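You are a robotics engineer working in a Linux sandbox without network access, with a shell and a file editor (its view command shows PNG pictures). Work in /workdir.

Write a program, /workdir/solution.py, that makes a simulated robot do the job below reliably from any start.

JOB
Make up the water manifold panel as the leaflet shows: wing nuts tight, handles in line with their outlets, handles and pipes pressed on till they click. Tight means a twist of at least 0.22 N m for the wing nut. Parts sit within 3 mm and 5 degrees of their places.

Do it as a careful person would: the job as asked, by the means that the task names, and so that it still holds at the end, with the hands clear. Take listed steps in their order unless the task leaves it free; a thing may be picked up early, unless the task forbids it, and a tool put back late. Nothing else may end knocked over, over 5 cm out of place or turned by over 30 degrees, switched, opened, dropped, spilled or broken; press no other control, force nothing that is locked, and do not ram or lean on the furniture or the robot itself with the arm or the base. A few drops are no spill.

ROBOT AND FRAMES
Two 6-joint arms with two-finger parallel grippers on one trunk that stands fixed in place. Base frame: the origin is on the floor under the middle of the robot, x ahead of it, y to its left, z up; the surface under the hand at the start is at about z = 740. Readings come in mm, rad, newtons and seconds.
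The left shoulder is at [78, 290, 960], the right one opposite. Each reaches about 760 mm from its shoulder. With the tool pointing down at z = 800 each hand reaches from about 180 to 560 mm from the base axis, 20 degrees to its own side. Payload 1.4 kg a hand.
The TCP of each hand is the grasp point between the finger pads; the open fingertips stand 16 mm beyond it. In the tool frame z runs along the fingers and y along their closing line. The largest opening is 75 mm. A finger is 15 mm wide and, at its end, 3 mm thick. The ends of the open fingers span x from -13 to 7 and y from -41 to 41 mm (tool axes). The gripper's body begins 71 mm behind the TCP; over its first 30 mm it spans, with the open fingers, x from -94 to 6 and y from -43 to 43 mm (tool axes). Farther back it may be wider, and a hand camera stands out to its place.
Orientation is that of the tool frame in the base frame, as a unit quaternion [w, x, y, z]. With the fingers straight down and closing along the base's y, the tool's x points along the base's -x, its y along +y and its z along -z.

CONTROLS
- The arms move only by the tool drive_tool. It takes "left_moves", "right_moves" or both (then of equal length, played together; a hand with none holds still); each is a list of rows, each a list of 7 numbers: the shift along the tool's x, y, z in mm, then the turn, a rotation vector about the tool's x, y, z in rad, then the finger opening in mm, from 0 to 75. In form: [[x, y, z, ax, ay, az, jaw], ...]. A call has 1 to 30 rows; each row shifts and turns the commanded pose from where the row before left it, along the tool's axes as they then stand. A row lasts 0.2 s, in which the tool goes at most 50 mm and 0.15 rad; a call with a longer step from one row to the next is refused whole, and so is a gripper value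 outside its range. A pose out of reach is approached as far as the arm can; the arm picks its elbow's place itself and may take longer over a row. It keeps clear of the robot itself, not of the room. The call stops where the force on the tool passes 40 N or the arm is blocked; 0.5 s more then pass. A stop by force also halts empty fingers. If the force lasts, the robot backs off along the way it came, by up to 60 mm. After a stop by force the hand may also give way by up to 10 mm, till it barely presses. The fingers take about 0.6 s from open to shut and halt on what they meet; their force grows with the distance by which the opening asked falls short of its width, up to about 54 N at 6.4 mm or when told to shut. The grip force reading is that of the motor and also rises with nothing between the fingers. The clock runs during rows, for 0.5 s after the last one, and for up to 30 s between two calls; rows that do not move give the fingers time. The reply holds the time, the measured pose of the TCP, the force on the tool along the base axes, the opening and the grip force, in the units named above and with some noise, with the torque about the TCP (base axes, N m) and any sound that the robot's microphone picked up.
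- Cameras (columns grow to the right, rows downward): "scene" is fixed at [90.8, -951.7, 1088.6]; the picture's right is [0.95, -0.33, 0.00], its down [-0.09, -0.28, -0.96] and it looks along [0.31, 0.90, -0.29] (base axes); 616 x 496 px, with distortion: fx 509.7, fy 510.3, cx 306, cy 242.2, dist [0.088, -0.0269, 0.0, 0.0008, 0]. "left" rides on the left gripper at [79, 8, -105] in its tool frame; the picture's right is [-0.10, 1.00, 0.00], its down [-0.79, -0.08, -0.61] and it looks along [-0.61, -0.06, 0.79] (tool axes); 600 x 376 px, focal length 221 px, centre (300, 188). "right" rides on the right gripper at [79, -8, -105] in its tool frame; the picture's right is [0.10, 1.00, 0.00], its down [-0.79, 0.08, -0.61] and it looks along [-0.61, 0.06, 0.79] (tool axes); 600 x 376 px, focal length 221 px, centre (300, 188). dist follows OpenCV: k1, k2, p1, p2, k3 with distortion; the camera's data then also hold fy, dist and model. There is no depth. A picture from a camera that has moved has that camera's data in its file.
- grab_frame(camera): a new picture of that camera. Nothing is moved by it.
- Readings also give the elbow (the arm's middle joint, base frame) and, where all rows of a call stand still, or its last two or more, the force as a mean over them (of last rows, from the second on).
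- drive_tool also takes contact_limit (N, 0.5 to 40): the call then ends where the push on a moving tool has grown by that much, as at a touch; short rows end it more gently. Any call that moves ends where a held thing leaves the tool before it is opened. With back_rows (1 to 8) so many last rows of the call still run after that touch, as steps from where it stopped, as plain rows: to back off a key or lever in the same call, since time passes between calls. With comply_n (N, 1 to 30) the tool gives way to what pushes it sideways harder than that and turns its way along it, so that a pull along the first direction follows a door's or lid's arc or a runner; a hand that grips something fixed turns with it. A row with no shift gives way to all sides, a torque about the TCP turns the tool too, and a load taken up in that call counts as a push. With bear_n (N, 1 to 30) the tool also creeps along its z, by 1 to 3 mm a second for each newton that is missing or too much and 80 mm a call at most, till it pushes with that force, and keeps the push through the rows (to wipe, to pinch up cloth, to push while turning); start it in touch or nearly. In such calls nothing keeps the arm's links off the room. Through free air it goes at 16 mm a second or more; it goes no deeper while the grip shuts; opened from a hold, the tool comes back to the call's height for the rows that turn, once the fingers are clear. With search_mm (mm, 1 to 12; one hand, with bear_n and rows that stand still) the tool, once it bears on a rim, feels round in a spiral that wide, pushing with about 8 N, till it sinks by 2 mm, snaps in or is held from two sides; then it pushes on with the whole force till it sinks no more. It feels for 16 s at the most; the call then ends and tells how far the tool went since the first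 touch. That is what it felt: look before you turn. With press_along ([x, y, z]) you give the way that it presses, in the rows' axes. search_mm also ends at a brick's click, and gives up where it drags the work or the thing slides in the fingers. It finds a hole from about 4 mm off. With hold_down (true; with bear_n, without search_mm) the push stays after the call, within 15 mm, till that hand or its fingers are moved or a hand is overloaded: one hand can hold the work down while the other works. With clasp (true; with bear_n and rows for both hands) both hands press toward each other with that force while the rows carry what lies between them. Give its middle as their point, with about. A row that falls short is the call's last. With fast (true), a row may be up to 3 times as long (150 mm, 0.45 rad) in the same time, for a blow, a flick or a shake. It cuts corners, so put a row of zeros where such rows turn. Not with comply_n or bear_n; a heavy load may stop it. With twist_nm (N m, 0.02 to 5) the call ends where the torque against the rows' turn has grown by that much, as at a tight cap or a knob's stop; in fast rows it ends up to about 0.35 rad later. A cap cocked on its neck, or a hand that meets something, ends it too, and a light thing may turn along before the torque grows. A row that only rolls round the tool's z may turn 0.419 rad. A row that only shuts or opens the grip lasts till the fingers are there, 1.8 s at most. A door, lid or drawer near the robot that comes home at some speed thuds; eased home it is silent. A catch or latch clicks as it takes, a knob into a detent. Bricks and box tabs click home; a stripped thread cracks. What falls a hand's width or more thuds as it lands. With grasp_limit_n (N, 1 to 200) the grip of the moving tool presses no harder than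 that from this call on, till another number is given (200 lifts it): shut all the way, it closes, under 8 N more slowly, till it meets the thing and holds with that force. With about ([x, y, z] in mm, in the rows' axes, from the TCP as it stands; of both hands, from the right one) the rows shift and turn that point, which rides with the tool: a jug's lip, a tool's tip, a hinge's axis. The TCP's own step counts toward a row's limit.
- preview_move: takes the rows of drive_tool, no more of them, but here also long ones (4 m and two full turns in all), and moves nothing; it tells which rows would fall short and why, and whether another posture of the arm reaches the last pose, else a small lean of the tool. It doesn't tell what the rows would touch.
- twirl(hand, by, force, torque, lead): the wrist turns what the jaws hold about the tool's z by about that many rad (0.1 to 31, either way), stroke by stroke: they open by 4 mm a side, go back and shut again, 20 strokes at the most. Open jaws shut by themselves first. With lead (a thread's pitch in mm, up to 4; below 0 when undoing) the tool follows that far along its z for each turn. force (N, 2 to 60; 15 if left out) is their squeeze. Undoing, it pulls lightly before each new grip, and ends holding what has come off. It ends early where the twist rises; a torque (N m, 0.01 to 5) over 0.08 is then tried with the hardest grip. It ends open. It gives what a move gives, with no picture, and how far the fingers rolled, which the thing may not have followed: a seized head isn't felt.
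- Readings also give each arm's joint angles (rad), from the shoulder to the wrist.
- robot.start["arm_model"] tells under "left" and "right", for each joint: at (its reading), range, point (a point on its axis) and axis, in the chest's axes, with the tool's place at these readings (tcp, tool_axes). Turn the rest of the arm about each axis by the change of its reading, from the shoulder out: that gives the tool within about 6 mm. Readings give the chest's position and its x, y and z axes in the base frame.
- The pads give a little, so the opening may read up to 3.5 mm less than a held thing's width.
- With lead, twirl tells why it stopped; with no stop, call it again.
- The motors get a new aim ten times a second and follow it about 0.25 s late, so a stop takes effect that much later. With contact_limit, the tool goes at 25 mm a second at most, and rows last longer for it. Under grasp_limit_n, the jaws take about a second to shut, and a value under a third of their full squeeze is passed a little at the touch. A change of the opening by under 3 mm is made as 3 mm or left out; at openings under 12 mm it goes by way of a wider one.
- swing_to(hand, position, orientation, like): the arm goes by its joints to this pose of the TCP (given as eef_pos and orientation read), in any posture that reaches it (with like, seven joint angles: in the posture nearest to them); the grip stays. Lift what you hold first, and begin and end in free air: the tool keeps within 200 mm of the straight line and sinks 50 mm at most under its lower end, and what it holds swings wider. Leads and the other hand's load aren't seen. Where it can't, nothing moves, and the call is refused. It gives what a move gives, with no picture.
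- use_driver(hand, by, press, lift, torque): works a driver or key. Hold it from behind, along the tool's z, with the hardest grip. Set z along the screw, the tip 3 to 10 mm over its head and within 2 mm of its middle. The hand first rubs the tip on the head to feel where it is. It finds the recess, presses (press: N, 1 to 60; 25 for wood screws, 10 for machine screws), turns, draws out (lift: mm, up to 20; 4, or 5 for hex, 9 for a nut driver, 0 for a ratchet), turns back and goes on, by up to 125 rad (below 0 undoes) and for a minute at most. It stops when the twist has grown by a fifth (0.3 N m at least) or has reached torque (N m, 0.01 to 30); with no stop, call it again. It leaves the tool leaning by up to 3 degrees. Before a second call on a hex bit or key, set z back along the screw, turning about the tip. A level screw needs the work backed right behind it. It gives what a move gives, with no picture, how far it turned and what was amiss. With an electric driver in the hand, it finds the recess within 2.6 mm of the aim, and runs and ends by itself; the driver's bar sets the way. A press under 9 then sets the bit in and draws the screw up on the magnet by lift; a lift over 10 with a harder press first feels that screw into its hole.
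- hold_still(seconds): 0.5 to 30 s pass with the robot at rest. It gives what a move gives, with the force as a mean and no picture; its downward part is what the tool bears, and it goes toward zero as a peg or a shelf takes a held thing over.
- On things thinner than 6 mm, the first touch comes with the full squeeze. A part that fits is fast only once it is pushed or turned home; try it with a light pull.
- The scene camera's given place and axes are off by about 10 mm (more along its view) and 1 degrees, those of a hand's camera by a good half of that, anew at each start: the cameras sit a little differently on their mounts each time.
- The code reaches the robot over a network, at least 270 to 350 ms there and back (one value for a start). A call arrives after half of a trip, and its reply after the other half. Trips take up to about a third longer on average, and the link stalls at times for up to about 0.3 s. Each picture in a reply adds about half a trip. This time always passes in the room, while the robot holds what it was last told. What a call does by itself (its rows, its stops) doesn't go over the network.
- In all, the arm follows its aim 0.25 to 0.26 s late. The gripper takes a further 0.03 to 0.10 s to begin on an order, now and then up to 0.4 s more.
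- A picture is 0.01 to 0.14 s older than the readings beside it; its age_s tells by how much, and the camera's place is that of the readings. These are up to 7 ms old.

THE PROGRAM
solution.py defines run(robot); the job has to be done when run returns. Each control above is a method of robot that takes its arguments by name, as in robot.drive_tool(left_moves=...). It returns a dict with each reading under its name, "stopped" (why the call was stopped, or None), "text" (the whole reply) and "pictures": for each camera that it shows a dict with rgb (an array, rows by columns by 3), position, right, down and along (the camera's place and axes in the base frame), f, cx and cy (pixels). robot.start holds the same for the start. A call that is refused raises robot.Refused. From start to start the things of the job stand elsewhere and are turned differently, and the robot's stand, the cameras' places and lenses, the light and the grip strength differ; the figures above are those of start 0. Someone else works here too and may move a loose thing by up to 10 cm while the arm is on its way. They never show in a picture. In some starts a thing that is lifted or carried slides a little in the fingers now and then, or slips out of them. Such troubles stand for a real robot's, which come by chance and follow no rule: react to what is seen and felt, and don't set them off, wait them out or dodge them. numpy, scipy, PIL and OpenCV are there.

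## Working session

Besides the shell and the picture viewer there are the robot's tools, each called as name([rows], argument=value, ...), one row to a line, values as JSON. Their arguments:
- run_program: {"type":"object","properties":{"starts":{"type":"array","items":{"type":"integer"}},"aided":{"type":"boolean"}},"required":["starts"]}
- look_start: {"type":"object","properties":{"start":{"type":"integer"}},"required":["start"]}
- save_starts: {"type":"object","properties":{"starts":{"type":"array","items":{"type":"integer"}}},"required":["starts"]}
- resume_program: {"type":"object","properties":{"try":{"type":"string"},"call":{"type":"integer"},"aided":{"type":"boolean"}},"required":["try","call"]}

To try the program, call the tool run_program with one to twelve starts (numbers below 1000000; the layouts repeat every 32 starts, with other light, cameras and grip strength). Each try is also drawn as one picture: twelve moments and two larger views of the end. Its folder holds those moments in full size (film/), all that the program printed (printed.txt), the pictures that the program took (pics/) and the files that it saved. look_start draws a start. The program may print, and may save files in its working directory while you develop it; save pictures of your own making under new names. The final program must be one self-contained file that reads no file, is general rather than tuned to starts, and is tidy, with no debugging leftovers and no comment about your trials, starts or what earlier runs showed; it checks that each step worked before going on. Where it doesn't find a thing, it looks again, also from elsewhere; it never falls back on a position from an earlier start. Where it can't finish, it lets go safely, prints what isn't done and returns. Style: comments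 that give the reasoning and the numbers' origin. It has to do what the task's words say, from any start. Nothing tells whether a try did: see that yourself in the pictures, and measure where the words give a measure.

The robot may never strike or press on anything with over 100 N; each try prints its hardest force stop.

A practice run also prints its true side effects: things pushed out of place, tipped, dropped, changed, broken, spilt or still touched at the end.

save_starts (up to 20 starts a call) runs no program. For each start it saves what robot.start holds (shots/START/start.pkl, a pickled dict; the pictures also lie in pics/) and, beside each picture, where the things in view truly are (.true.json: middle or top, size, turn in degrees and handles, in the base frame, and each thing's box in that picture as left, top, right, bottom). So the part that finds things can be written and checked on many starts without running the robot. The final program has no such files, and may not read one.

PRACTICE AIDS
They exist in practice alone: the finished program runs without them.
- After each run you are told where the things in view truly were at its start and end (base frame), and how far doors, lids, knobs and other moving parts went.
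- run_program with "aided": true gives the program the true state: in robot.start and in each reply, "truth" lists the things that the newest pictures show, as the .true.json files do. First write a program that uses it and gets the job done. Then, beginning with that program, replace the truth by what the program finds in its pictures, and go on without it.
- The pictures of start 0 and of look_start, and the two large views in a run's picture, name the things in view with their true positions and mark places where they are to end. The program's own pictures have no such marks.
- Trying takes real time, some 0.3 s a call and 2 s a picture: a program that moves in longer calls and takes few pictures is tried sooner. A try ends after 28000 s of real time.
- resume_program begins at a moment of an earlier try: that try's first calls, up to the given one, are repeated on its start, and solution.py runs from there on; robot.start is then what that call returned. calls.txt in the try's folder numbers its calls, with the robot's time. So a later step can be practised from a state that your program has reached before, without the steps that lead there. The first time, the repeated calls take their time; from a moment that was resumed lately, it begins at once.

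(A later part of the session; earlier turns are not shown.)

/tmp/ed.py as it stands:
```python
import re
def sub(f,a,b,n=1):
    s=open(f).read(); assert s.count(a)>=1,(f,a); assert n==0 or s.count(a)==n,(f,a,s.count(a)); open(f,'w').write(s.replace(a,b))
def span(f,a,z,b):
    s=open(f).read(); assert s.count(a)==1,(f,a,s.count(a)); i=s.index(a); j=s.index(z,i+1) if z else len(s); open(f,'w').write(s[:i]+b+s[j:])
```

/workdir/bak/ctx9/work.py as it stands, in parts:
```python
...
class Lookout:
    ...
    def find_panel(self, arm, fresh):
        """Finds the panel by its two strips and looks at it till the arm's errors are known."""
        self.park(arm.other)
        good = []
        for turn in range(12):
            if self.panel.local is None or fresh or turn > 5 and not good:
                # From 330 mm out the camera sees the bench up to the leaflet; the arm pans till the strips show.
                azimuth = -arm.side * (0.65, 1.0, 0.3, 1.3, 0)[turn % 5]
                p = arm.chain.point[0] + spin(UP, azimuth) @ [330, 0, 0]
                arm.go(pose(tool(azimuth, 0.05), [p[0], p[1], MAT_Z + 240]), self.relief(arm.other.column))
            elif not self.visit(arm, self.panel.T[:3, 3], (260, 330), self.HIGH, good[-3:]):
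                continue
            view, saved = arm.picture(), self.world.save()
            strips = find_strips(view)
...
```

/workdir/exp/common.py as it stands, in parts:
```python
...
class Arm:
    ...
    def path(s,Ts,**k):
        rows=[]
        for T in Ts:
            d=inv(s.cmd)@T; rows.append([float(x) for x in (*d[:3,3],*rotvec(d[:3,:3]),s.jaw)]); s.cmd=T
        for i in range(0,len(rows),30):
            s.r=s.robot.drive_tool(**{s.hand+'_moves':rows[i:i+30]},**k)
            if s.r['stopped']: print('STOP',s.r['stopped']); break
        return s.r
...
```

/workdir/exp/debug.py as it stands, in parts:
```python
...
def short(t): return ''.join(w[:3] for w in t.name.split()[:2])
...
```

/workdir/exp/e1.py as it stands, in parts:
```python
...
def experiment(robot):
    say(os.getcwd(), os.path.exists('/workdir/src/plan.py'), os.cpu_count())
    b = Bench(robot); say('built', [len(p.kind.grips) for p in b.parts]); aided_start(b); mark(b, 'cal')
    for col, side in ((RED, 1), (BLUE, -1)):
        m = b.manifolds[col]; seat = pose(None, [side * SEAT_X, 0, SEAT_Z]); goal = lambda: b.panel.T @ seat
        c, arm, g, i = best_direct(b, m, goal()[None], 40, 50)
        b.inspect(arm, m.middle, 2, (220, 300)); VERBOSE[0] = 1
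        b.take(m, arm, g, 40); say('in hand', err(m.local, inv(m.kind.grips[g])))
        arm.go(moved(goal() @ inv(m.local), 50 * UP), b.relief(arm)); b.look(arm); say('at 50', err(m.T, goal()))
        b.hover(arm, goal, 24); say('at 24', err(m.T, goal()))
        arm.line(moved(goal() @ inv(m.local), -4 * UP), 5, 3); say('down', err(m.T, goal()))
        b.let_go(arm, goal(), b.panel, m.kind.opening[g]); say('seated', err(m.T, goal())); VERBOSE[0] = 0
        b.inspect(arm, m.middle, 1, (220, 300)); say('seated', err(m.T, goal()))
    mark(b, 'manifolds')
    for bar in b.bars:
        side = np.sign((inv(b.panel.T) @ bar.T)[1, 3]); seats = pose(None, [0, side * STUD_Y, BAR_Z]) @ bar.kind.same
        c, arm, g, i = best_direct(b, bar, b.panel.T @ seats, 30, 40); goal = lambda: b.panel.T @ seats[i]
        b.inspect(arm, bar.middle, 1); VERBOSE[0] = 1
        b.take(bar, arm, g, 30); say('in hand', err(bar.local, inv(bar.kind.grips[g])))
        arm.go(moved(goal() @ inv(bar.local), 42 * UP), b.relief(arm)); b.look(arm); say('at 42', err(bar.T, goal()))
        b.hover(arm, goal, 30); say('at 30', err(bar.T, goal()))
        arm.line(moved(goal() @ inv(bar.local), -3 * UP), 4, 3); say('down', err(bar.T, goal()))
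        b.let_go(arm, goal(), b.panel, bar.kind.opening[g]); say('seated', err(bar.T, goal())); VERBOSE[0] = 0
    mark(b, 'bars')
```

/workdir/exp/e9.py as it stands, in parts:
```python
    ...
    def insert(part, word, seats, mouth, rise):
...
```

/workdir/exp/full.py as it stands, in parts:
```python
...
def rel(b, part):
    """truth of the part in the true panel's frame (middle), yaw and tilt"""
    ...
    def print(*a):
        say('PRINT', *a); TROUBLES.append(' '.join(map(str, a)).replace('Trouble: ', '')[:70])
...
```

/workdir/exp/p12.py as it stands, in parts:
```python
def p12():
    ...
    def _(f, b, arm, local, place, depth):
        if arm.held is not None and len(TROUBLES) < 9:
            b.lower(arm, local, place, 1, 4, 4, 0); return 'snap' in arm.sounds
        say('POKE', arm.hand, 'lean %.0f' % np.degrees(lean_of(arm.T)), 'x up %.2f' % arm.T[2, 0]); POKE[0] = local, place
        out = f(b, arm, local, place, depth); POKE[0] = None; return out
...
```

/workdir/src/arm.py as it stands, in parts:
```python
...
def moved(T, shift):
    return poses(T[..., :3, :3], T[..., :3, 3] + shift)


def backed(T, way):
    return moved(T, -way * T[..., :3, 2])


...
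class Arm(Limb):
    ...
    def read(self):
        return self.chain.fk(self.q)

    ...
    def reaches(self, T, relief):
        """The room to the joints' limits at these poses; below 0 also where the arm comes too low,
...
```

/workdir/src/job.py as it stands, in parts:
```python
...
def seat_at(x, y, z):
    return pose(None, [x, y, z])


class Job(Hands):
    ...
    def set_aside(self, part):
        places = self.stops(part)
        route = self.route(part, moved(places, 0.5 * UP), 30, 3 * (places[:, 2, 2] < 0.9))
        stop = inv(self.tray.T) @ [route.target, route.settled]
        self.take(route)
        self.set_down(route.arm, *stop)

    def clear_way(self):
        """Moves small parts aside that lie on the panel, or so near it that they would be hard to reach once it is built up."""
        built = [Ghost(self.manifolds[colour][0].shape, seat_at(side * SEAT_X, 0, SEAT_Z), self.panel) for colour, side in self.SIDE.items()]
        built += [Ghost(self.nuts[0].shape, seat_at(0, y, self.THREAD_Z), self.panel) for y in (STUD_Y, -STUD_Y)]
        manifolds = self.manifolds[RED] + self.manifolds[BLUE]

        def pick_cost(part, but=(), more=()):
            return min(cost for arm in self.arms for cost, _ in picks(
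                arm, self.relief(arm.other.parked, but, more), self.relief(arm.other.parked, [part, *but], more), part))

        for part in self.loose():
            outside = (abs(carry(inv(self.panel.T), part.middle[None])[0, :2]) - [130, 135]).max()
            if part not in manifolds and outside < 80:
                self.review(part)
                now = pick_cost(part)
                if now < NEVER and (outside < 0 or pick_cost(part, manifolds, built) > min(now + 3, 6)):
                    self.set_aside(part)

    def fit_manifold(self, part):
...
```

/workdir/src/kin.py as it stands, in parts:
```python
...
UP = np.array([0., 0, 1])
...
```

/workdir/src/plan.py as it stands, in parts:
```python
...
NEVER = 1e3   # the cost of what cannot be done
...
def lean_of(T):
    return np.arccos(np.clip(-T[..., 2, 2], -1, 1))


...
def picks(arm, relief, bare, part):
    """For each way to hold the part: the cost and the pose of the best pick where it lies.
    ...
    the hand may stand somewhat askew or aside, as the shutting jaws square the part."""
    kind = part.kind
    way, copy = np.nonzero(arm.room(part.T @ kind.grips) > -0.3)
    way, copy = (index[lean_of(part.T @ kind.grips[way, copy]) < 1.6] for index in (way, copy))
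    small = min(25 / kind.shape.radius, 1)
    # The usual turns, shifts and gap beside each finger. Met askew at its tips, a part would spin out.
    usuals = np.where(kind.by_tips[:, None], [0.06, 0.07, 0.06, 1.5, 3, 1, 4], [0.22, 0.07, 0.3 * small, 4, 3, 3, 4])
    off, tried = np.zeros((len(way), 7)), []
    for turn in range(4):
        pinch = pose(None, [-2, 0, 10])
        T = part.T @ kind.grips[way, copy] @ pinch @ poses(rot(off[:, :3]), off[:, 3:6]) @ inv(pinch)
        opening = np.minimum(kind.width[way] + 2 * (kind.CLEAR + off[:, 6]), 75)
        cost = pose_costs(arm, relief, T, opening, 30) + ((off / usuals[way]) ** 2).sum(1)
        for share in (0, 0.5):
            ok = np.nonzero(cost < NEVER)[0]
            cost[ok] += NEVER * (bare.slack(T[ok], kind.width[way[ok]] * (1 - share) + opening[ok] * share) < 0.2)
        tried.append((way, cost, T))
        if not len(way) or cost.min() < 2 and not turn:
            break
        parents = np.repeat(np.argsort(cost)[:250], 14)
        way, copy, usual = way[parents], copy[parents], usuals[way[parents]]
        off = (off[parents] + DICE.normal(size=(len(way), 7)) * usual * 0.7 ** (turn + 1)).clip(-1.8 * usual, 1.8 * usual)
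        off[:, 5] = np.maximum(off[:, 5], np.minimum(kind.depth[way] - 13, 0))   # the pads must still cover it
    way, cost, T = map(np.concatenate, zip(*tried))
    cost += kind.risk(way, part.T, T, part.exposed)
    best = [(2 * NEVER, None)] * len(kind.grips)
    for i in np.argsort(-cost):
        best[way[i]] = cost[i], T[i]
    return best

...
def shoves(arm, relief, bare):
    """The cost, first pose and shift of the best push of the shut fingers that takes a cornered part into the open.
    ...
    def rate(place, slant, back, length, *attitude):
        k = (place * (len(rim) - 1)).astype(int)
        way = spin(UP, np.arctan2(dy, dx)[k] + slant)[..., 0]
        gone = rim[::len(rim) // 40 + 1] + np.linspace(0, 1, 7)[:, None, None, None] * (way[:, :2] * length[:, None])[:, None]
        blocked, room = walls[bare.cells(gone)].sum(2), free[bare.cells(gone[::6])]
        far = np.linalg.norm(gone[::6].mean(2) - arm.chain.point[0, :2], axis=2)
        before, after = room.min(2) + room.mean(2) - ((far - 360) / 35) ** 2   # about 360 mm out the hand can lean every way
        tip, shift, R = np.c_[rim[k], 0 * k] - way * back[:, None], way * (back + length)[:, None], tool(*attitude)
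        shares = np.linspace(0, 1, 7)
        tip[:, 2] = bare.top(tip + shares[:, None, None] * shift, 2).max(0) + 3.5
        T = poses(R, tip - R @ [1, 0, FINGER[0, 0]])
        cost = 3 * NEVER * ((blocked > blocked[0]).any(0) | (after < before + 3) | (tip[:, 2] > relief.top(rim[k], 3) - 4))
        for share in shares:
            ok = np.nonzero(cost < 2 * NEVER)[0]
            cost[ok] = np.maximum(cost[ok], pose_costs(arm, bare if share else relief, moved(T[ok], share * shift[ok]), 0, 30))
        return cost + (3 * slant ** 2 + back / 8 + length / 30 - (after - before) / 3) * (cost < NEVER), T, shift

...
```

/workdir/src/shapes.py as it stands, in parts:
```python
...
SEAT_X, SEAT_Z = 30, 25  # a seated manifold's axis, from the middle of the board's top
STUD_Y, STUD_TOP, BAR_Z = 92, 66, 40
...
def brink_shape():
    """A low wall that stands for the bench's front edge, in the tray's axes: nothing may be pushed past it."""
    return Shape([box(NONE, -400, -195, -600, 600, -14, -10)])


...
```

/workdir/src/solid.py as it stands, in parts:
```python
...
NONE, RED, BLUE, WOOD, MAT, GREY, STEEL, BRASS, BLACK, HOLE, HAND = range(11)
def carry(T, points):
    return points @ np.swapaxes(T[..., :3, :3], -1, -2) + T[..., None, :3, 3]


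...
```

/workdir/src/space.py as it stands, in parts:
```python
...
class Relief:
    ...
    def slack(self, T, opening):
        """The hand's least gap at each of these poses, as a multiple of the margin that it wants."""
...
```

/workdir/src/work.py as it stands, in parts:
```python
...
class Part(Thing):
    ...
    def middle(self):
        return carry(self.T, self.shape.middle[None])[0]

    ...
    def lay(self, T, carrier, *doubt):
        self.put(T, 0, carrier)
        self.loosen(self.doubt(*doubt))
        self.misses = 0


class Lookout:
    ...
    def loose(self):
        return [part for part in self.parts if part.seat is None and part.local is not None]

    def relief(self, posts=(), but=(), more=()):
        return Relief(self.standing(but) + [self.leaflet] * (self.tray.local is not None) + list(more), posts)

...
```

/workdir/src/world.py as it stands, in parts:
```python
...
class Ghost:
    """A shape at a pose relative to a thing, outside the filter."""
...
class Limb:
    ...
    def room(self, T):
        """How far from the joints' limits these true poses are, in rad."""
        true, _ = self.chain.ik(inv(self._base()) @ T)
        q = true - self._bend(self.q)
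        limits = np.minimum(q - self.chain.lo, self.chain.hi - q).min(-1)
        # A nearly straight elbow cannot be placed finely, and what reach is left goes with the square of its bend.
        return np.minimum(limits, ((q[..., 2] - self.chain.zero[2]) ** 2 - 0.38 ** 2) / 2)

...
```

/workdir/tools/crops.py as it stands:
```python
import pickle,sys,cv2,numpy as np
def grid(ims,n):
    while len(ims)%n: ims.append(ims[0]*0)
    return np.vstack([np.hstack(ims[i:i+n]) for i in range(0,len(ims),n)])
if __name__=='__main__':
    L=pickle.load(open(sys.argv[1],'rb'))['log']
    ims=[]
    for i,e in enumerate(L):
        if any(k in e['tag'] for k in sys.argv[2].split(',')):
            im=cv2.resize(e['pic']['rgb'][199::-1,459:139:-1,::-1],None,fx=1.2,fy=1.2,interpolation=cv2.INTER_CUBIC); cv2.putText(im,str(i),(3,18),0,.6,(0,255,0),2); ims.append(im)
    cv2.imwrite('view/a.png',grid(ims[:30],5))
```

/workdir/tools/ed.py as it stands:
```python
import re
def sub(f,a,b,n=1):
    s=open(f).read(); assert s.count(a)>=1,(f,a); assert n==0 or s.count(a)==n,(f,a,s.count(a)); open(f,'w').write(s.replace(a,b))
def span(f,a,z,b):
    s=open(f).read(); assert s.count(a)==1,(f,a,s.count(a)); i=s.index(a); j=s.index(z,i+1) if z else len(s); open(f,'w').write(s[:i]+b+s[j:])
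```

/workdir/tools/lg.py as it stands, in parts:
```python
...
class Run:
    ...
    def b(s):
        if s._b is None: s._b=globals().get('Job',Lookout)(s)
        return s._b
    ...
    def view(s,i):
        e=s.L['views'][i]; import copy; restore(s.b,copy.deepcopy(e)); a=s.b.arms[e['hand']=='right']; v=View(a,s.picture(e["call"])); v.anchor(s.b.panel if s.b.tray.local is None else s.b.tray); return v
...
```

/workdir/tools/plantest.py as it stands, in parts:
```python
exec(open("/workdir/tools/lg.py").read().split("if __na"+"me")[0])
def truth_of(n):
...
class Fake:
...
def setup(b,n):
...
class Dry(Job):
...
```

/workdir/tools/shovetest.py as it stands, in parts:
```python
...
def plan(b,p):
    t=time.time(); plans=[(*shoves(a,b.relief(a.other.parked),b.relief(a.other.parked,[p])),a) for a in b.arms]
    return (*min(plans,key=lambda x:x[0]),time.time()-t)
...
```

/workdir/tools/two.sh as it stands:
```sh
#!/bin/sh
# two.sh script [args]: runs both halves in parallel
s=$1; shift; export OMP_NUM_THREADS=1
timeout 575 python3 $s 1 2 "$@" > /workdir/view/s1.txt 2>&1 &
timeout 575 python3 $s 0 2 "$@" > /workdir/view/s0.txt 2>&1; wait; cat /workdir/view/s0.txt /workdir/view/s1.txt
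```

View /workdir/view/a.png

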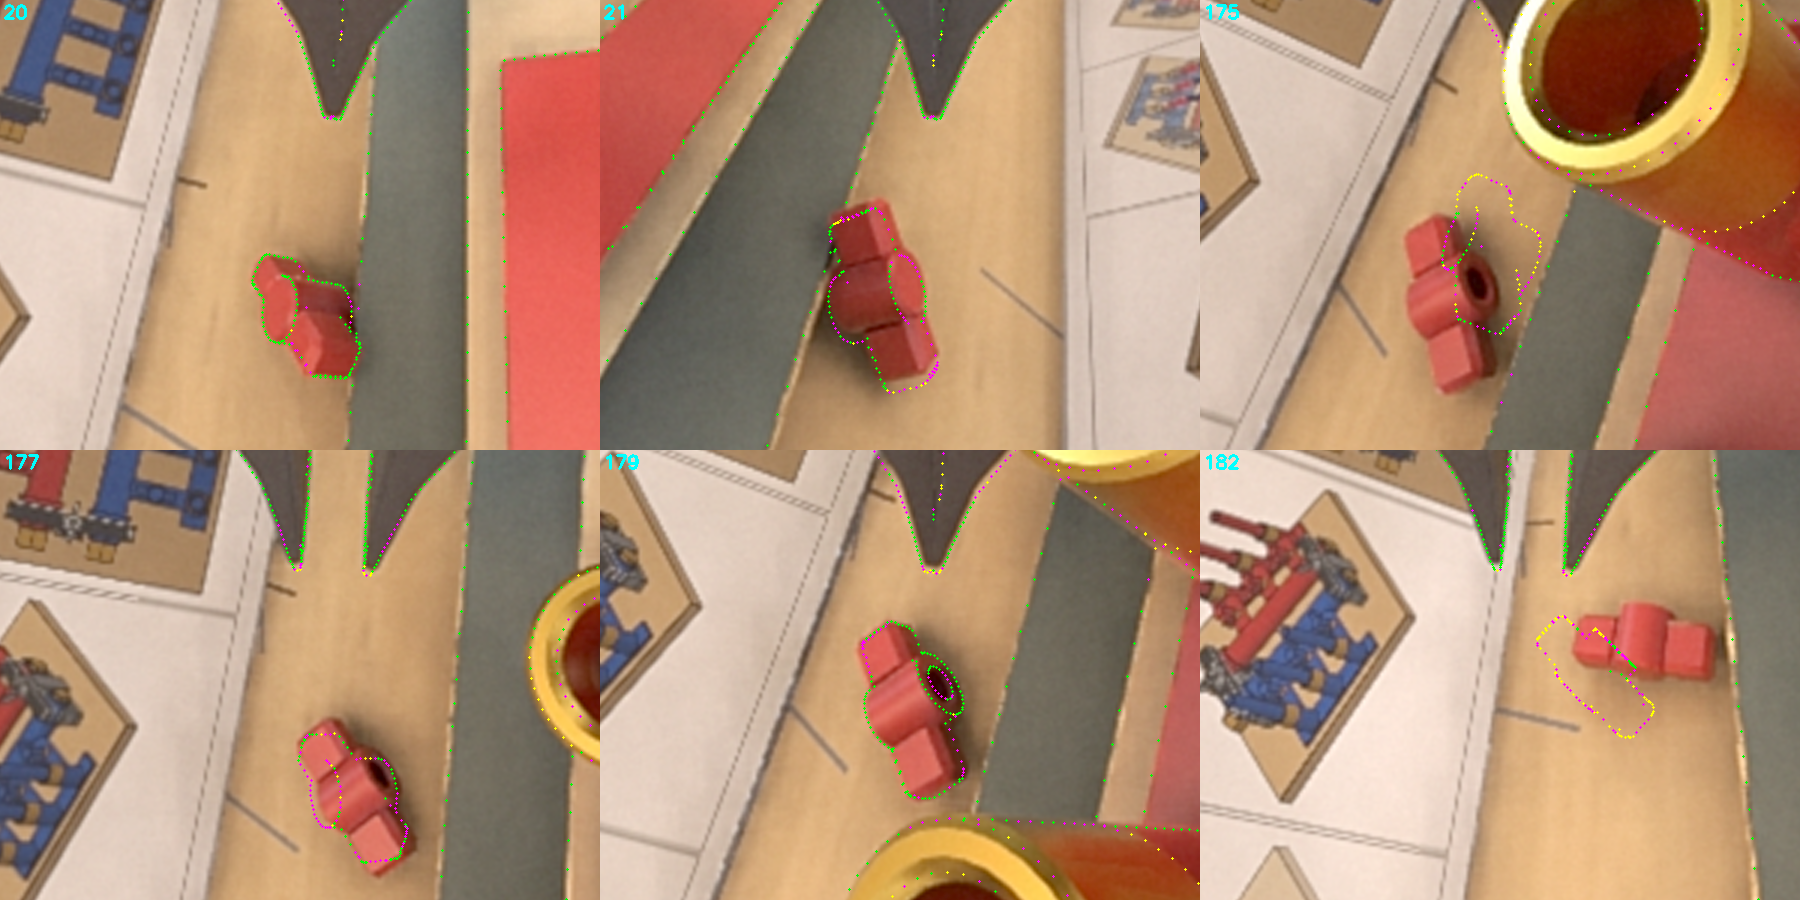

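```bash
cd /workdir; cat > /tmp/p4.py <<'EOF'
exec(open("/workdir/tools/lg.py").read().split("if __na"+"me")[0])
for name,i in (('031_start4',22),):
    r=Run(name); r.view(i); b=r.b
    part=max(b.handles[RED],key=lambda p:p.middle[0]); print(name,part.middle.round(1),carry(inv(b.tray.T),part.middle[None]).round(1),'leaf',b.leaflet.local[0,3])
    a=b.arms[1]; rel=b.relief(a.other.parked); k=part.kind
    T=(part.T@k.grips).reshape(-1,4,4); w=np.repeat(k.width,len(k.same)); d=np.repeat(k.depth,len(k.same)); op=w+10
    ok=np.nonzero((lean_of(T)<1.3)&(a.room(T)>-.15))[0]
    for i in ok:
        t=T[i:i+1]; print(w[i],d[i],'lean %.0f'%np.degrees(lean_of(t)[0]),'z',t[0,:3,2].round(2),'room %.2f'%a.room(t)[0],'reach',[round(float(a.reaches(x,rel)[0]),2) for x in (t,backed(t,35),moved(t,30*UP))],'slack',[round(float(rel.slack(backed(t,s),op[i])[0]),2) for s in (0,14,35)])
EOF
OMP_NUM_THREADS=1 python3 /tmp/p4.py; cat tools/plantest.py | head -60
```

```text
031_start4 [ 665.4 -148.8  755. ] [[176.4 -20.7   1.2]] leaf 247.0
16.0 7 lean 69 z [ 0.75 -0.55 -0.37] room 0.18 reach [0.18, 0.28, 0.2] slack [-27.51, -10.55, -9.9]
16.0 10 lean 69 z [ 0.75 -0.55 -0.37] room 0.19 reach [0.19, 0.29, 0.21] slack [-27.19, -10.49, -9.9]
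16.0 12 lean 69 z [ 0.75 -0.55 -0.37] room 0.19 reach [0.19, 0.29, 0.21] slack [-25.39, -10.15, -9.9]
16.0 7 lean 59 z [ 0.65 -0.56 -0.51] room -0.06 reach [-0.06, 0.01, -0.06] slack [-29.87, -8.07, -7.86]
16.0 10 lean 59 z [ 0.65 -0.56 -0.51] room -0.05 reach [-0.05, 0.01, -0.05] slack [-28.87, -7.77, -7.55]
16.0 12 lean 59 z [ 0.65 -0.56 -0.51] room -0.05 reach [-0.05, 0.01, -0.05] slack [-26.33, -7.41, -9.9]
16.0 7 lean 51 z [ 0.53 -0.56 -0.64] room -0.07 reach [-0.07, -0.07, -0.07] slack [-32.03, -2.9, -1.4]
16.0 10 lean 51 z [ 0.53 -0.56 -0.64] room -0.07 reach [-0.07, -0.07, -0.07] slack [-30.02, -2.52, -1.84]
16.0 12 lean 51 z [ 0.53 -0.56 -0.64] room -0.07 reach [-0.07, -0.07, -0.07] slack [-3.91, -2.13, -1.45]
16.0 7 lean 42 z [ 0.4  -0.53 -0.74] room -0.07 reach [-0.07, -0.07, -0.07] slack [-33.28, 0.45, 0.08]
16.0 10 lean 42 z [ 0.4  -0.53 -0.74] room -0.07 reach [-0.07, -0.07, -0.07] slack [0.05, 0.45, 0.25]
16.0 12 lean 42 z [ 0.4  -0.53 -0.74] room -0.07 reach [-0.07, -0.07, -0.07] slack [0.15, 0.25, 0.45]
16.0 7 lean 34 z [ 0.25 -0.5  -0.83] room -0.07 reach [-0.07, -0.07, -0.07] slack [-35.2, 1.4, 2.45]
16.0 10 lean 34 z [ 0.25 -0.5  -0.83] room -0.07 reach [-0.07, -0.07, -0.07] slack [0.5, 1.9, 2.45]
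16.0 12 lean 34 z [ 0.25 -0.5  -0.83] room -0.07 reach [-0.07, -0.07, -0.07] slack [0.5, 2.31, 2.45]
16.0 7 lean 27 z [ 0.1  -0.44 -0.89] room -0.07 reach [-0.07, -0.07, -0.07] slack [-36.23, 1.42, 2.45]
16.0 10 lean 27 z [ 0.1  -0.44 -0.89] room -0.07 reach [-0.07, -0.07, -0.07] slack [0.39, 2.04, 2.45]
16.0 12 lean 27 z [ 0.1  -0.44 -0.89] room -0.07 reach [-0.07, -0.07, -0.07] slack [1.18, 2.04, 2.45]
16.0 7 lean 22 z [-0.06 -0.38 -0.92] room -0.07 reach [-0.07, -0.09, -0.08] slack [-37.03, 0.06, 0.79]
16.0 10 lean 22 z [-0.06 -0.38 -0.92] room -0.07 reach [-0.07, -0.09, -0.08] slack [-1.63, 0.19, 0.88]
16.0 12 lean 22 z [-0.06 -0.38 -0.92] room -0.07 reach [-0.07, -0.1, -0.09] slack [-1.69, 0.19, 0.88]
16.0 7 lean 22 z [-0.22 -0.3  -0.93] room -0.14 reach [-0.14, -0.19, -0.18] slack [-27.28, -8.95, -6.3]
16.0 10 lean 22 z [-0.22 -0.3  -0.93] room -0.15 reach [-0.15, -0.19, -0.19] slack [-9.86, -8.27, -6.15]
16.0 12 lean 22 z [-0.22 -0.3  -0.93] room -0.15 reach [-0.15, -0.2, -0.19] slack [-9.95, -8.89, -6.23]
40.0 7 lean 69 z [ 0.43  0.83 -0.37] room 0.21 reach [0.21, 0.32, 0.23] slack [-22.1, -9.9, -9.9]
40.0 10 lean 69 z [ 0.43  0.83 -0.37] room 0.22 reach [0.22, 0.33, 0.24] slack [-23.35, -9.9, -9.9]
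40.0 12 lean 69 z [ 0.43  0.83 -0.37] room 0.23 reach [0.23, 0.33, 0.25] slack [-20.6, -9.9, -9.9]
40.0 7 lean 59 z [ 0.33  0.79 -0.51] room -0.03 reach [-0.03, 0.05, -0.02] slack [-26.69, -6.61, -8.83]
40.0 10 lean 59 z [ 0.33  0.79 -0.51] room -0.02 reach [-0.02, 0.05, -0.02] slack [-23.45, -6.76, -8.62]
40.0 12 lean 59 z [ 0.33  0.79 -0.51] room -0.02 reach [-0.02, 0.05, -0.02] slack [-6.33, -6.51, -8.29]
40.0 7 lean 50 z [ 0.23  0.74 -0.64] room -0.07 reach [-0.07, -0.07, -0.07] slack [-29.87, -3.69, -2.66]
40.0 10 lean 50 z [ 0.23  0.74 -0.64] room -0.07 reach [-0.07, -0.07, -0.07] slack [-25.68, -3.92, -2.28]
40.0 12 lean 50 z [ 0.23  0.74 -0.64] room -0.07 reach [-0.07, -0.07, -0.07] slack [-1.41, -3.73, -2.09]
40.0 7 lean 42 z [ 0.12  0.66 -0.74] room -0.07 reach [-0.07, -0.07, -0.07] slack [-30.58, 0.45, 1.33]
40.0 10 lean 42 z [ 0.12  0.66 -0.74] room -0.07 reach [-0.07, -0.07, -0.07] slack [-2.78, 0.75, 1.78]
40.0 12 lean 42 z [ 0.12  0.66 -0.74] room -0.07 reach [-0.07, -0.07, -0.07] slack [0.45, 0.75, 2.19]
40.0 7 lean 34 z [ 0.    0.56 -0.83] room -0.07 reach [-0.07, -0.07, -0.07] slack [-29.46, 0.93, 2.04]
40.0 10 lean 34 z [ 0.    0.56 -0.83] room -0.07 reach [-0.07, -0.07, -0.07] slack [-1.89, 1.42, 2.16]
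40.0 12 lean 34 z [ 0.    0.56 -0.83] room -0.07 reach [-0.07, -0.07, -0.07] slack [0.66, 1.42, 2.16]
40.0 7 lean 27 z [-0.11  0.44 -0.89] room -0.07 reach [-0.07, -0.07, -0.07] slack [-31.93, -0.33, 0.56]
40.0 10 lean 27 z [-0.11  0.44 -0.89] room -0.07 reach [-0.07, -0.07, -0.07] slack [-2.25, 0.06, 0.56]
40.0 12 lean 27 z [-0.11  0.44 -0.89] room -0.07 reach [-0.07, -0.07, -0.07] slack [-1.74, 0.06, 0.56]
40.0 7 lean 22 z [-0.22  0.31 -0.92] room -0.07 reach [-0.07, -0.08, -0.07] slack [-31.89, -6.5, -4.31]
40.0 10 lean 22 z [-0.22  0.31 -0.92] room -0.07 reach [-0.07, -0.09, -0.08] slack [-7.98, -6.34, -4.15]
40.0 12 lean 22 z [-0.22  0.31 -0.92] room -0.07 reach [-0.07, -0.09, -0.08] slack [-8.03, -6.38, -4.2]
40.0 7 lean 22 z [-0.33  0.17 -0.93] room -0.14 reach [-0.14, -0.19, -0.18] slack [-22.29, -12.24, -11.11]
40.0 10 lean 22 z [-0.33  0.17 -0.93] room -0.14 reach [-0.14, -0.19, -0.18] slack [-12.25, -12.08, -10.95]
40.0 12 lean 22 z [-0.33  0.17 -0.93] room -0.14 reach [-0.14, -0.19, -0.19] slack [-12.25, -12.25, -11.57]
18.4 10 lean 69 z [ 0.75 -0.55 -0.37] room 0.28 reach [0.28, 0.21, 0.28] slack [-53.86, -47.08, -14.55]
18.4 10 lean 65 z [ 0.81 -0.4  -0.42] room 0.36 reach [0.36, 0.31, 0.36] slack [-55.31, -41.17, -14.56]
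18.4 10 lean 62 z [ 0.85 -0.23 -0.47] room 0.41 reach [0.41, 0.39, 0.41] slack [-56.1, -37.75, -12.75]
18.4 10 lean 60 z [ 0.86 -0.06 -0.5 ] room 0.45 reach [0.45, 0.44, 0.45] slack [-53.95, -30.64, -13.22]
18.4 10 lean 59 z [ 0.85  0.11 -0.51] room 0.49 reach [-1.0, 0.49, 0.49] slack [-53.16, -23.96, -11.77]
18.4 10 lean 59 z [ 0.81  0.28 -0.51] room 0.53 reach [-1.0, 0.53, 0.53] slack [-53.91, -15.55, -10.95]
18.4 10 lean 60 z [ 0.74  0.44 -0.5 ] room 0.56 reach [0.56, 0.58, 0.56] slack [-53.34, -15.29, -8.74]
18.4 10 lean 62 z [ 0.66  0.59 -0.47] room 0.52 reach [0.52, 0.63, 0.56] slack [-53.79, -15.32, -8.54]
18.4 10 lean 65 z [ 0.55  0.72 -0.42] room 0.30 reach [0.3, 0.46, 0.35] slack [-52.96, -15.62, -8.88]
18.4 10 lean 69 z [ 0.43  0.83 -0.37] room 0.06 reach [0.06, 0.16, 0.1] slack [-51.92, -16.19, -9.54]
18.4 10 lean 73 z [ 0.29  0.91 -0.3 ] room -0.07 reach [-0.07, -0.07, -0.07] slack [-52.1, -13.32, -10.59]
18.4 10 lean 73 z [ 0.67 -0.68 -0.3 ] room 0.14 reach [0.14, -1.0, 0.14] slack [-51.46, -50.47, -15.85]
18.4 10 lean 69 z [ 0.75 -0.55 -0.37] room 0.28 reach [0.28, 0.21, 0.28] slack [-53.86, -47.08, -14.55]
18.4 10 lean 65 z [ 0.81 -0.4  -0.42] room 0.36 reach [0.36, 0.31, 0.36] slack [-55.31, -41.17, -14.56]
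18.4 10 lean 62 z [ 0.85 -0.23 -0.47] room 0.41 reach [0.41, 0.39, 0.41] slack [-56.1, -37.75, -12.75]
18.4 10 lean 60 z [ 0.86 -0.06 -0.5 ] room 0.45 reach [0.45, 0.44, 0.45] slack [-53.95, -30.64, -13.22]
18.4 10 lean 59 z [ 0.85  0.11 -0.51] room 0.49 reach [-1.0, 0.49, 0.49] slack [-53.16, -23.96, -11.77]
18.4 10 lean 59 z [ 0.81  0.28 -0.51] room 0.53 reach [-1.0, 0.53, 0.53] slack [-53.91, -15.55, -10.95]
18.4 10 lean 60 z [ 0.74  0.44 -0.5 ] room 0.56 reach [0.56, 0.58, 0.56] slack [-53.34, -15.29, -8.74]
18.4 10 lean 62 z [ 0.66  0.59 -0.47] room 0.52 reach [0.52, 0.63, 0.56] slack [-53.79, -15.32, -8.54]
18.4 10 lean 65 z [ 0.55  0.72 -0.42] room 0.30 reach [0.3, 0.46, 0.35] slack [-52.96, -15.62, -8.88]
18.4 10 lean 69 z [ 0.43  0.83 -0.37] room 0.06 reach [0.06, 0.16, 0.1] slack [-51.92, -16.19, -9.54]
18.4 10 lean 73 z [ 0.29  0.91 -0.3 ] room -0.07 reach [-0.07, -0.07, -0.07] slack [-52.1, -13.32, -10.59]
18.4 10 lean 73 z [ 0.67 -0.68 -0.3 ] room 0.14 reach [0.14, -1.0, 0.14] slack [-51.46, -50.47, -15.85]
18.4 10 lean 69 z [ 0.75 -0.55 -0.37] room 0.03 reach [-1.0, -1.0, -1.0] slack [-38.69, -32.24, -14.82]
18.4 10 lean 73 z [ 0.67 -0.68 -0.3 ] room -0.07 reach [-0.07, -0.07, -0.07] slack [-36.67, -35.56, -16.26]
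18.4 10 lean 73 z [ 0.29  0.91 -0.3 ] room 0.23 reach [0.23, 0.11, 0.23] slack [-53.11, -10.79, -9.96]
18.4 10 lean 69 z [ 0.43  0.83 -0.37] room 0.35 reach [0.35, 0.28, 0.35] slack [-53.84, -13.45, -7.84]
18.4 10 lean 65 z [ 0.55  0.72 -0.42] room 0.42 reach [-1.0, 0.38, 0.42] slack [-54.19, -12.96, -8.47]
18.4 10 lean 62 z [ 0.66  0.59 -0.47] room 0.47 reach [-1.0, 0.45, 0.47] slack [-55.34, -14.27, -8.35]
18.4 10 lean 60 z [ 0.74  0.44 -0.5 ] room 0.51 reach [0.51, 0.5, 0.51] slack [-53.96, -16.86, -8.39]
18.4 10 lean 59 z [ 0.81  0.28 -0.51] room 0.55 reach [0.55, 0.55, 0.55] slack [-51.63, -16.07, -9.88]
18.4 10 lean 59 z [ 0.85  0.11 -0.51] room 0.58 reach [0.58, 0.59, 0.58] slack [-49.12, -15.55, -11.31]
18.4 10 lean 60 z [ 0.86 -0.06 -0.5 ] room 0.62 reach [0.62, 0.64, 0.62] slack [-43.17, -15.29, -12.34]
18.4 10 lean 62 z [ 0.85 -0.23 -0.47] room 0.49 reach [0.49, 0.7, 0.54] slack [-41.74, -20.5, -13.32]
18.4 10 lean 65 z [ 0.81 -0.4  -0.42] room 0.27 reach [-1.0, -1.0, 0.32] slack [-40.58, -27.83, -13.45]
18.4 10 lean 69 z [ 0.75 -0.55 -0.37] room 0.03 reach [-1.0, -1.0, -1.0] slack [-38.69, -32.24, -14.82]
18.4 10 lean 73 z [ 0.67 -0.68 -0.3 ] room -0.07 reach [-0.07, -0.07, -0.07] slack [-36.67, -35.56, -16.26]
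18.4 10 lean 73 z [ 0.29  0.91 -0.3 ] room 0.23 reach [0.23, 0.11, 0.23] slack [-53.11, -10.79, -9.96]
18.4 10 lean 69 z [ 0.43  0.83 -0.37] room 0.35 reach [0.35, 0.28, 0.35] slack [-53.84, -13.45, -7.84]
18.4 10 lean 65 z [ 0.55  0.72 -0.42] room 0.42 reach [-1.0, 0.38, 0.42] slack [-54.19, -12.96, -8.47]
18.4 10 lean 62 z [ 0.66  0.59 -0.47] room 0.47 reach [-1.0, 0.45, 0.47] slack [-55.34, -14.27, -8.35]
18.4 10 lean 60 z [ 0.74  0.44 -0.5 ] room 0.51 reach [0.51, 0.5, 0.51] slack [-53.96, -16.86, -8.39]
18.4 10 lean 59 z [ 0.81  0.28 -0.51] room 0.55 reach [0.55, 0.55, 0.55] slack [-51.63, -16.07, -9.88]
18.4 10 lean 59 z [ 0.85  0.11 -0.51] room 0.58 reach [0.58, 0.59, 0.58] slack [-49.12, -15.55, -11.31]
18.4 10 lean 60 z [ 0.86 -0.06 -0.5 ] room 0.62 reach [0.62, 0.64, 0.62] slack [-43.17, -15.29, -12.34]
18.4 10 lean 62 z [ 0.85 -0.23 -0.47] room 0.49 reach [0.49, 0.7, 0.54] slack [-41.74, -20.5, -13.32]
18.4 10 lean 65 z [ 0.81 -0.4  -0.42] room 0.27 reach [-1.0, -1.0, 0.32] slack [-40.58, -27.83, -13.45]
exec(open("/workdir/tools/lg.py").read().split("if __na"+"me")[0])
def truth_of(n):
    out={}
    for f in sorted(glob.glob(f'shots/{n}/pics/*.true.json')):
        for t in json.load(open(f))['things']: out[(t['name'],tuple(t['centre']))]=t
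    return list(out.values())
Zr=lambda a: rot(UP*np.radians(a))
def true_pose(t):
    n,p,y=t['name'],np.array(t['centre']),t['yaw']; col=RED if 'red' in n or 'hot' in n else BLUE
    if 'panel' in n: return 'panel',pose(Zr(y+90),[*p[:2],BOARD_Z])
    if 'manifold' in n: k=1 if col==RED else -1; R=Zr(y+90*k); return n,pose(R,[*(p-R@[36*k,6.3,0])[:2],773])
    if 'bar' in n: return n,pose(Zr(y+90),[*p[:2],754])
    if 'handle' in n: R=Zr(y+90)@rot([np.radians(t['tilt']),0,0]); return n.replace('valve ',''),pose(R,p-R@[0,0,9])
    if 'nut' in n: R=Zr(y)@rot([np.radians(t['tilt']),0,0]); return n,pose(R,p-R@[0,0,10])
    return n.replace(' stub',''),pose(None,p-[0,0,45])
class Fake:
    Refused=KeyError
    def __init__(s,n): s.start=pickle.load(open(f'shots/{n}/start.pkl','rb'))
def setup(b,n):
    tr=[true_pose(t) for t in truth_of(n)]; left=list(b.parts); c=spread(UP,.01,.01,1,1)
    for p in b.parts: p.local=None; p.carrier=None; p.seat=None; p.tight=False; p.misses=0; p.baulks=0
    rp=sorted([T[:3,3] for m,T in tr if m=='red pipe'],key=lambda p:p[0]); d=rp[-1]-rp[0]; R=rot(UP*np.arctan2(d[1],d[0]))
    b.tray.put(pose(R,rp[0]-R@[5,-346,0]),c); b.leaflet.local[0,3]=211
    for m,T in tr:
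        if m=='panel': b.panel.put(T,c)
        elif 'pipe' not in m: p=[p for p in left if p.name==m][0]; left.remove(p); p.put(T,c)
    for s,col in ((1,BLUE),(-1,RED)):
        for p,(x,y) in zip(b.pipes[col],RACK): p.put(b.tray.T@pose(None,[x,s*y,0]),c)
OUT=[]
class Dry(Job):
    def review(s,p):
        if p.local is None: raise Trouble('hidden')
    def take(s,r):
        OUT.append('%s%.0f%s%d>%d'%(short(r.part)[-3:-2].upper(),r.cost,r.arm.hand[0],np.degrees(lean_of(r.part.T@r.pick)),np.degrees(lean_of(r.target@r.hold)))+('' if r.goal is not None else '~')) if r.cost>LIMIT else 0
        r.part.lay(r.settled,s.panel,.01,.01,1,1); s.moving=r.part
    def set_down(s,*a): pass
    def shove(s,p): OUT.append('(shove)')
    def set_aside(s,p): super().set_aside(p); OUT.append('(aside)')
    def offer(s,arm,seat,m): s.moving.seat=seat; raise StopIteration
    def tighten(s,nut):
        nut.tight=True
        tot=0;n=0
        while tot<13*np.pi and n<8:
            arm,way,grip,turns=s.plan_stroke(nut,n>2); nut.lay(s.on_stud(nut,turns[-1]),s.panel,.01,.01,1,1); tot+=turns[-1]; n+=1
            if n==3: nut.local[2,3]=53
        OUT.append('[%s %.1f w%d l%d]'%(arm.hand[0],tot/n,nut.kind.width[way],np.degrees(lean_of(nut.T@grip))))
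if __name__=='__main__':
  b=None; LIMIT=float(sys.argv[2])
  for n in eval(sys.argv[1]):
    if n==14: continue
    if b is None: b=Dry(Fake(n))
    setup(b,n); OUT.clear(); t=time.time()
    b.surveyed=True; bad=[]
    while True:
        step,parts=b.to_do()
        if not parts: break
        p=parts[0]
        try: step(p)
        except StopIteration: pass
        except Trouble as e:
```

```bash
cd /workdir; python3 - <<'EOF'
import sys; sys.path.insert(0,'/workdir/tools')
from ed import *
sub('src/plan.py',"""    for turn in range(4):
        pinch""","""    for turn in range(12):
        pinch""")
sub('src/plan.py',"""        if not len(way) or cost.min() < 2 and not turn:
            break
""","""        least = cost.min(initial=3 * NEVER)
        if not len(way) or least < 2 and not turn or turn >= 3 and not NEVER <= least < NEVER + 15:   # it goes on while it nearly fits
            break
""")
sub('src/plan.py',"usual * 0.7 ** (turn + 1)).clip","usual * max(0.7 ** (turn + 1), 0.3)).clip")
EOF
cat > /tmp/p4.py <<'EOF'
exec(open("/workdir/tools/lg.py").read().split("if __na"+"me")[0])
for name,i in (('031_start4',21),('031_start4',22),('030_start4',22),('031_start4',175),('031_start4',179)):
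    r=Run(name); r.view(i); b=r.b
    part=max([p for p in b.handles[RED] if p.local is not None],key=lambda p:p.middle[0]); print(name,i,part.middle.round(1))
    a=b.arms[1]; t=time.time(); R=b.relief(a.other.parked),b.relief(a.other.parked,[part])
    print([float(round(min(c for c,_ in picks(a,*R,part)),1)) for k in range(8)],'%.1f'%((time.time()-t)/8))
    if i>100:
        but=[p for p in b.parts if p.seat is not None]
        R=b.relief(a.other.parked,but),b.relief(a.other.parked,[part]+but)
        print(' bare panel',[float(round(min(c for c,_ in picks(a,*R,part)),1)) for k in range(4)])
EOF
OMP_NUM_THREADS=1 python3 /tmp/p4.py
```

```text
031_start4 21 [ 667.  -149.2  752.2]
[12.1, 12.0, 8.4, 7.3, 11.5, 9.9, 7.2, 11.7] 0.3
031_start4 22 [ 665.4 -148.8  755. ]
[10.6, 10.0, 9.0, 16.3, 8.6, 11.5, 13.6, 10.2] 0.6
030_start4 22 [ 665.4 -154.3  754.1]
[5.2, 10.5, 8.9, 6.9, 10.6, 9.8, 10.8, 7.5] 0.4
031_start4 175 [ 670.8 -148.3  752.7]
[1009.0, 1009.9, 1009.6, 1011.3, 1009.2, 1011.3, 1011.2, 1011.1] 1.3
 bare panel [11.8, 9.4, 11.7, 9.9]
031_start4 179 [ 680.4 -134.1  748.4]
[1009.3, 1008.6, 1012.0, 1010.9, 1008.6, 1011.1, 1012.0, 1014.2] 1.6
 bare panel [1005.5, 1005.2, 1005.9, 1007.9]
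```

```bash
cd /workdir; python3 - <<'EOF'
import sys; sys.path.insert(0,'/workdir/tools')
from ed import *
sub('src/plan.py',"""        if not len(way) or least < 2 and not turn or turn >= 3 and not NEVER <= least < NEVER + 15:   # it goes on while it nearly fits
""","""        if least < (2 if turn < 3 else 6) or not len(way) or turn >= 3 and least > NEVER + 15:   # good enough, or hopeless
""")
sub('src/plan.py',"""        if least < (2 if turn < 3 else 6) or""","""        if least < (2 * (turn == 0) if turn < 3 else 6) or""")
sub('src/plan.py',"""        before, after = room.min(2) + room.mean(2) - ((far - 360) / 35) ** 2   # about 360 mm out the hand can lean every way
""","""        # About 360 mm out the hand can lean every way; from 540 on it has to lean so far that little is left to choose.
        before, after = room.min(2) + room.mean(2) - ((far - 360) / 35) ** 2 - ((far - 540).clip(0) / 12) ** 2
""")
sub('src/job.py',"""                if now < NEVER and (outside < 0 or pick_cost(part, manifolds, built) > min(now + 3, 6)):
                    self.set_aside(part)
""","""                if now >= NEVER and pick_cost(part, manifolds) < NEVER:   # it is free once the manifold beside it has gone
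                    continue
                if outside < 0 or pick_cost(part, manifolds, built) > min(now + 3, 6):
                    self.set_aside(part)
""")
EOF
cat > /tmp/p4.py <<'EOF'
exec(open("/workdir/tools/lg.py").read().split("if __na"+"me")[0])
for name,i in (('031_start4',21),('031_start4',22),('031_start4',179),('031_start4',183)):
    r=Run(name); r.view(i); b=r.b
    part=max([p for p in b.handles[RED] if p.local is not None],key=lambda p:p.middle[0]); print(name,i,part.middle.round(1))
    for p in b.parts:
        if p.seat is not None: p.local=None
    a=b.arms[1]
    for k in range(4):
        t=time.time(); R=b.relief(a.other.parked),b.relief(a.other.parked,[part])
        c=[float(round(min(c for c,_ in picks(a,*R,part)),1)) for k in range(4)]; print(c,'%.1f'%((time.time()-t)/4))
        if max(c)<NEVER: break
        brink = [Ghost(brink_shape(), np.eye(4), b.tray)]
        cost,T,shift=shoves(a,*(b.relief(a.other.parked, but, brink) for but in ([], [part]))); print(' shove',cost,shift.round(),np.degrees(lean_of(T)).round())
        if cost>500: break
        part.lay(moved(part.T,.7*shift),b.tray,.1,.1,1,1); print(part.middle.round())
EOF
OMP_NUM_THREADS=1 python3 /tmp/p4.py
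```

```text
031_start4 21 [ 667.  -149.2  752.2]
[9.1, 7.7, 9.1, 9.2] 2.1
031_start4 22 [ 665.4 -148.8  755. ]
[9.0, 8.2, 8.3, 8.2] 2.1
031_start4 179 [ 680.4 -134.1  748.4]
[1005.5, 1004.8, 1005.5, 1005.1] 1.6
 shove -1.7323485114681176 [ -1. -81.   0.] 36.0
[ 679. -191.  748.]
[7.3, 10.0, 6.6, 6.4] 1.5
031_start4 183 [ 556.9 -177.4  820.4]Traceback (most recent call last):
  File "/tmp/p4.py", line 10, in <module>
    c=[float(round(min(c for c,_ in picks(a,*R,part)),1)) for k in range(4)]; print(c,'%.1f'%((time.time()-t)/4))
                                    ~~~~~^^^^^^^^^^^
  File "src/plan.py", line 130, in picks
    way, copy = np.nonzero(arm.room(part.T @ kind.grips) > -0.3)
                                    ^^^^^^
  File "src/world.py", line 41, in T
    return self.local if self.carrier is None else self.carrier.T @ self.local
                                                   ~~~~~~~~~~~~~~~^~~~~~~~~~~~
ValueError: matmul: Input operand 1 does not have enough dimensions (has 0, gufunc core with signature (n?,k),(k,m?)->(n?,m?) requires 1)
```

```bash
cd /workdir; python3 - <<'EOF'
import sys; sys.path.insert(0,'/workdir/tools')
from ed import *
sub('src/plan.py',"""        if least < (2 * (turn == 0) if turn < 3 else 6) or not len(way) or turn >= 3 and least > NEVER + 15:   # good enough, or hopeless
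""","""        if not len(way) or not turn and least < 2 or turn >= 3 and not 6 < least < NEVER + 15:   # good enough, or hopeless
""")
EOF
cat > /tmp/cw.py <<'EOF'
import sys; A=sys.argv[1:3]
exec(open("/workdir/tools/plantest.py").read().split("if __na"+"me")[0])
b=None
for n in range(32)[int(A[0])::int(A[1])]:
    if n==14: continue
    if b is None: b=Dry(Fake(n))
    setup(b,n); s=b; out=[]
    built = [Ghost(s.manifolds[colour][0].shape, seat_at(side * SEAT_X, 0, SEAT_Z), s.panel) for colour, side in s.SIDE.items()]
    built += [Ghost(s.nuts[0].shape, seat_at(0, y, s.THREAD_Z), s.panel) for y in (STUD_Y, -STUD_Y)]
    manifolds = s.manifolds[RED] + s.manifolds[BLUE]
    def pick_cost(part, but=(), more=()):
        return min(cost for arm in s.arms for cost, _ in picks(arm, s.relief(arm.other.parked, but, more), s.relief(arm.other.parked, [part, *but], more), part))
    for part in s.loose():
        if part in manifolds or 'pipe' in part.name: continue
        outside = (abs(carry(inv(s.panel.T), part.middle[None])[0, :2]) - [130, 135]).max()
        now=pick_cost(part)
        if now>6 or outside<80 and pick_cost(part,manifolds,built)>min(now+3,6): out.append('%s %s out %.0f now %.0f free %.0f later %.0f'%(short(part),part.middle.round(),outside,now,pick_cost(part,manifolds),pick_cost(part,manifolds,built)))
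    print(n,*out,sep=' | ',flush=True)
EOF
time sh tools/two.sh /tmp/cw.py | sort -n
```

```text
0 | bluhan [265.  -8. 748.] out 45 now 10 free 9 later 9
1
2 | redhan [ 218. -224.  763.] out 32 now 1 free 1 later 8 | winnut [ 218. -296.  761.] out 30 now 1 free 1 later 1003
3 | redhan [ 308. -649.  749.] out 274 now 14 free 14 later 14 | bluhan [ 232. -264.  763.] out 31 now 0 free 0 later 1001
4 | redhan [ 661. -144.  754.] out 47 now 6 free 6 later 1002
5 | clabar [ 484. -560.  760.] out 235 now 1001 free 1001 later 1001
6 | redhan [ 222. -409.  748.] out 164 now 9 free 9 later 9 | bluhan [ 201. -131.  748.] out 61 now 2 free 2 later 1003
7 | winnut [ 290. -562.  752.] out 211 now 6 free 10 later 11
8
9
10 | bluhan [262. 209. 748.] out 193 now 8 free 7 later 8
11
12
13
15 | redhan [ 550. -515.  763.] out 227 now 8 free 8 later 8
16
17
18 | bluhan [ 614. -134.  758.] out 44 now 6 free 6 later 7 | bluhan [563. 190. 763.] out 245 now 7 free 7 later 7
19
20
21
22
23
24
25
26
27
28
29
30
31 | redhan [ 264. -314.  748.] out 53 now 2 free 2 later 6 | bluhan [272. 138. 749.] out 275 now 6 free 6 later 6 | winnut [ 481. -580.  761.] out 177 now 1001 free 2 later 2
real	4m5.084s
user	7m29.168s
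sys	0m22.440s
```

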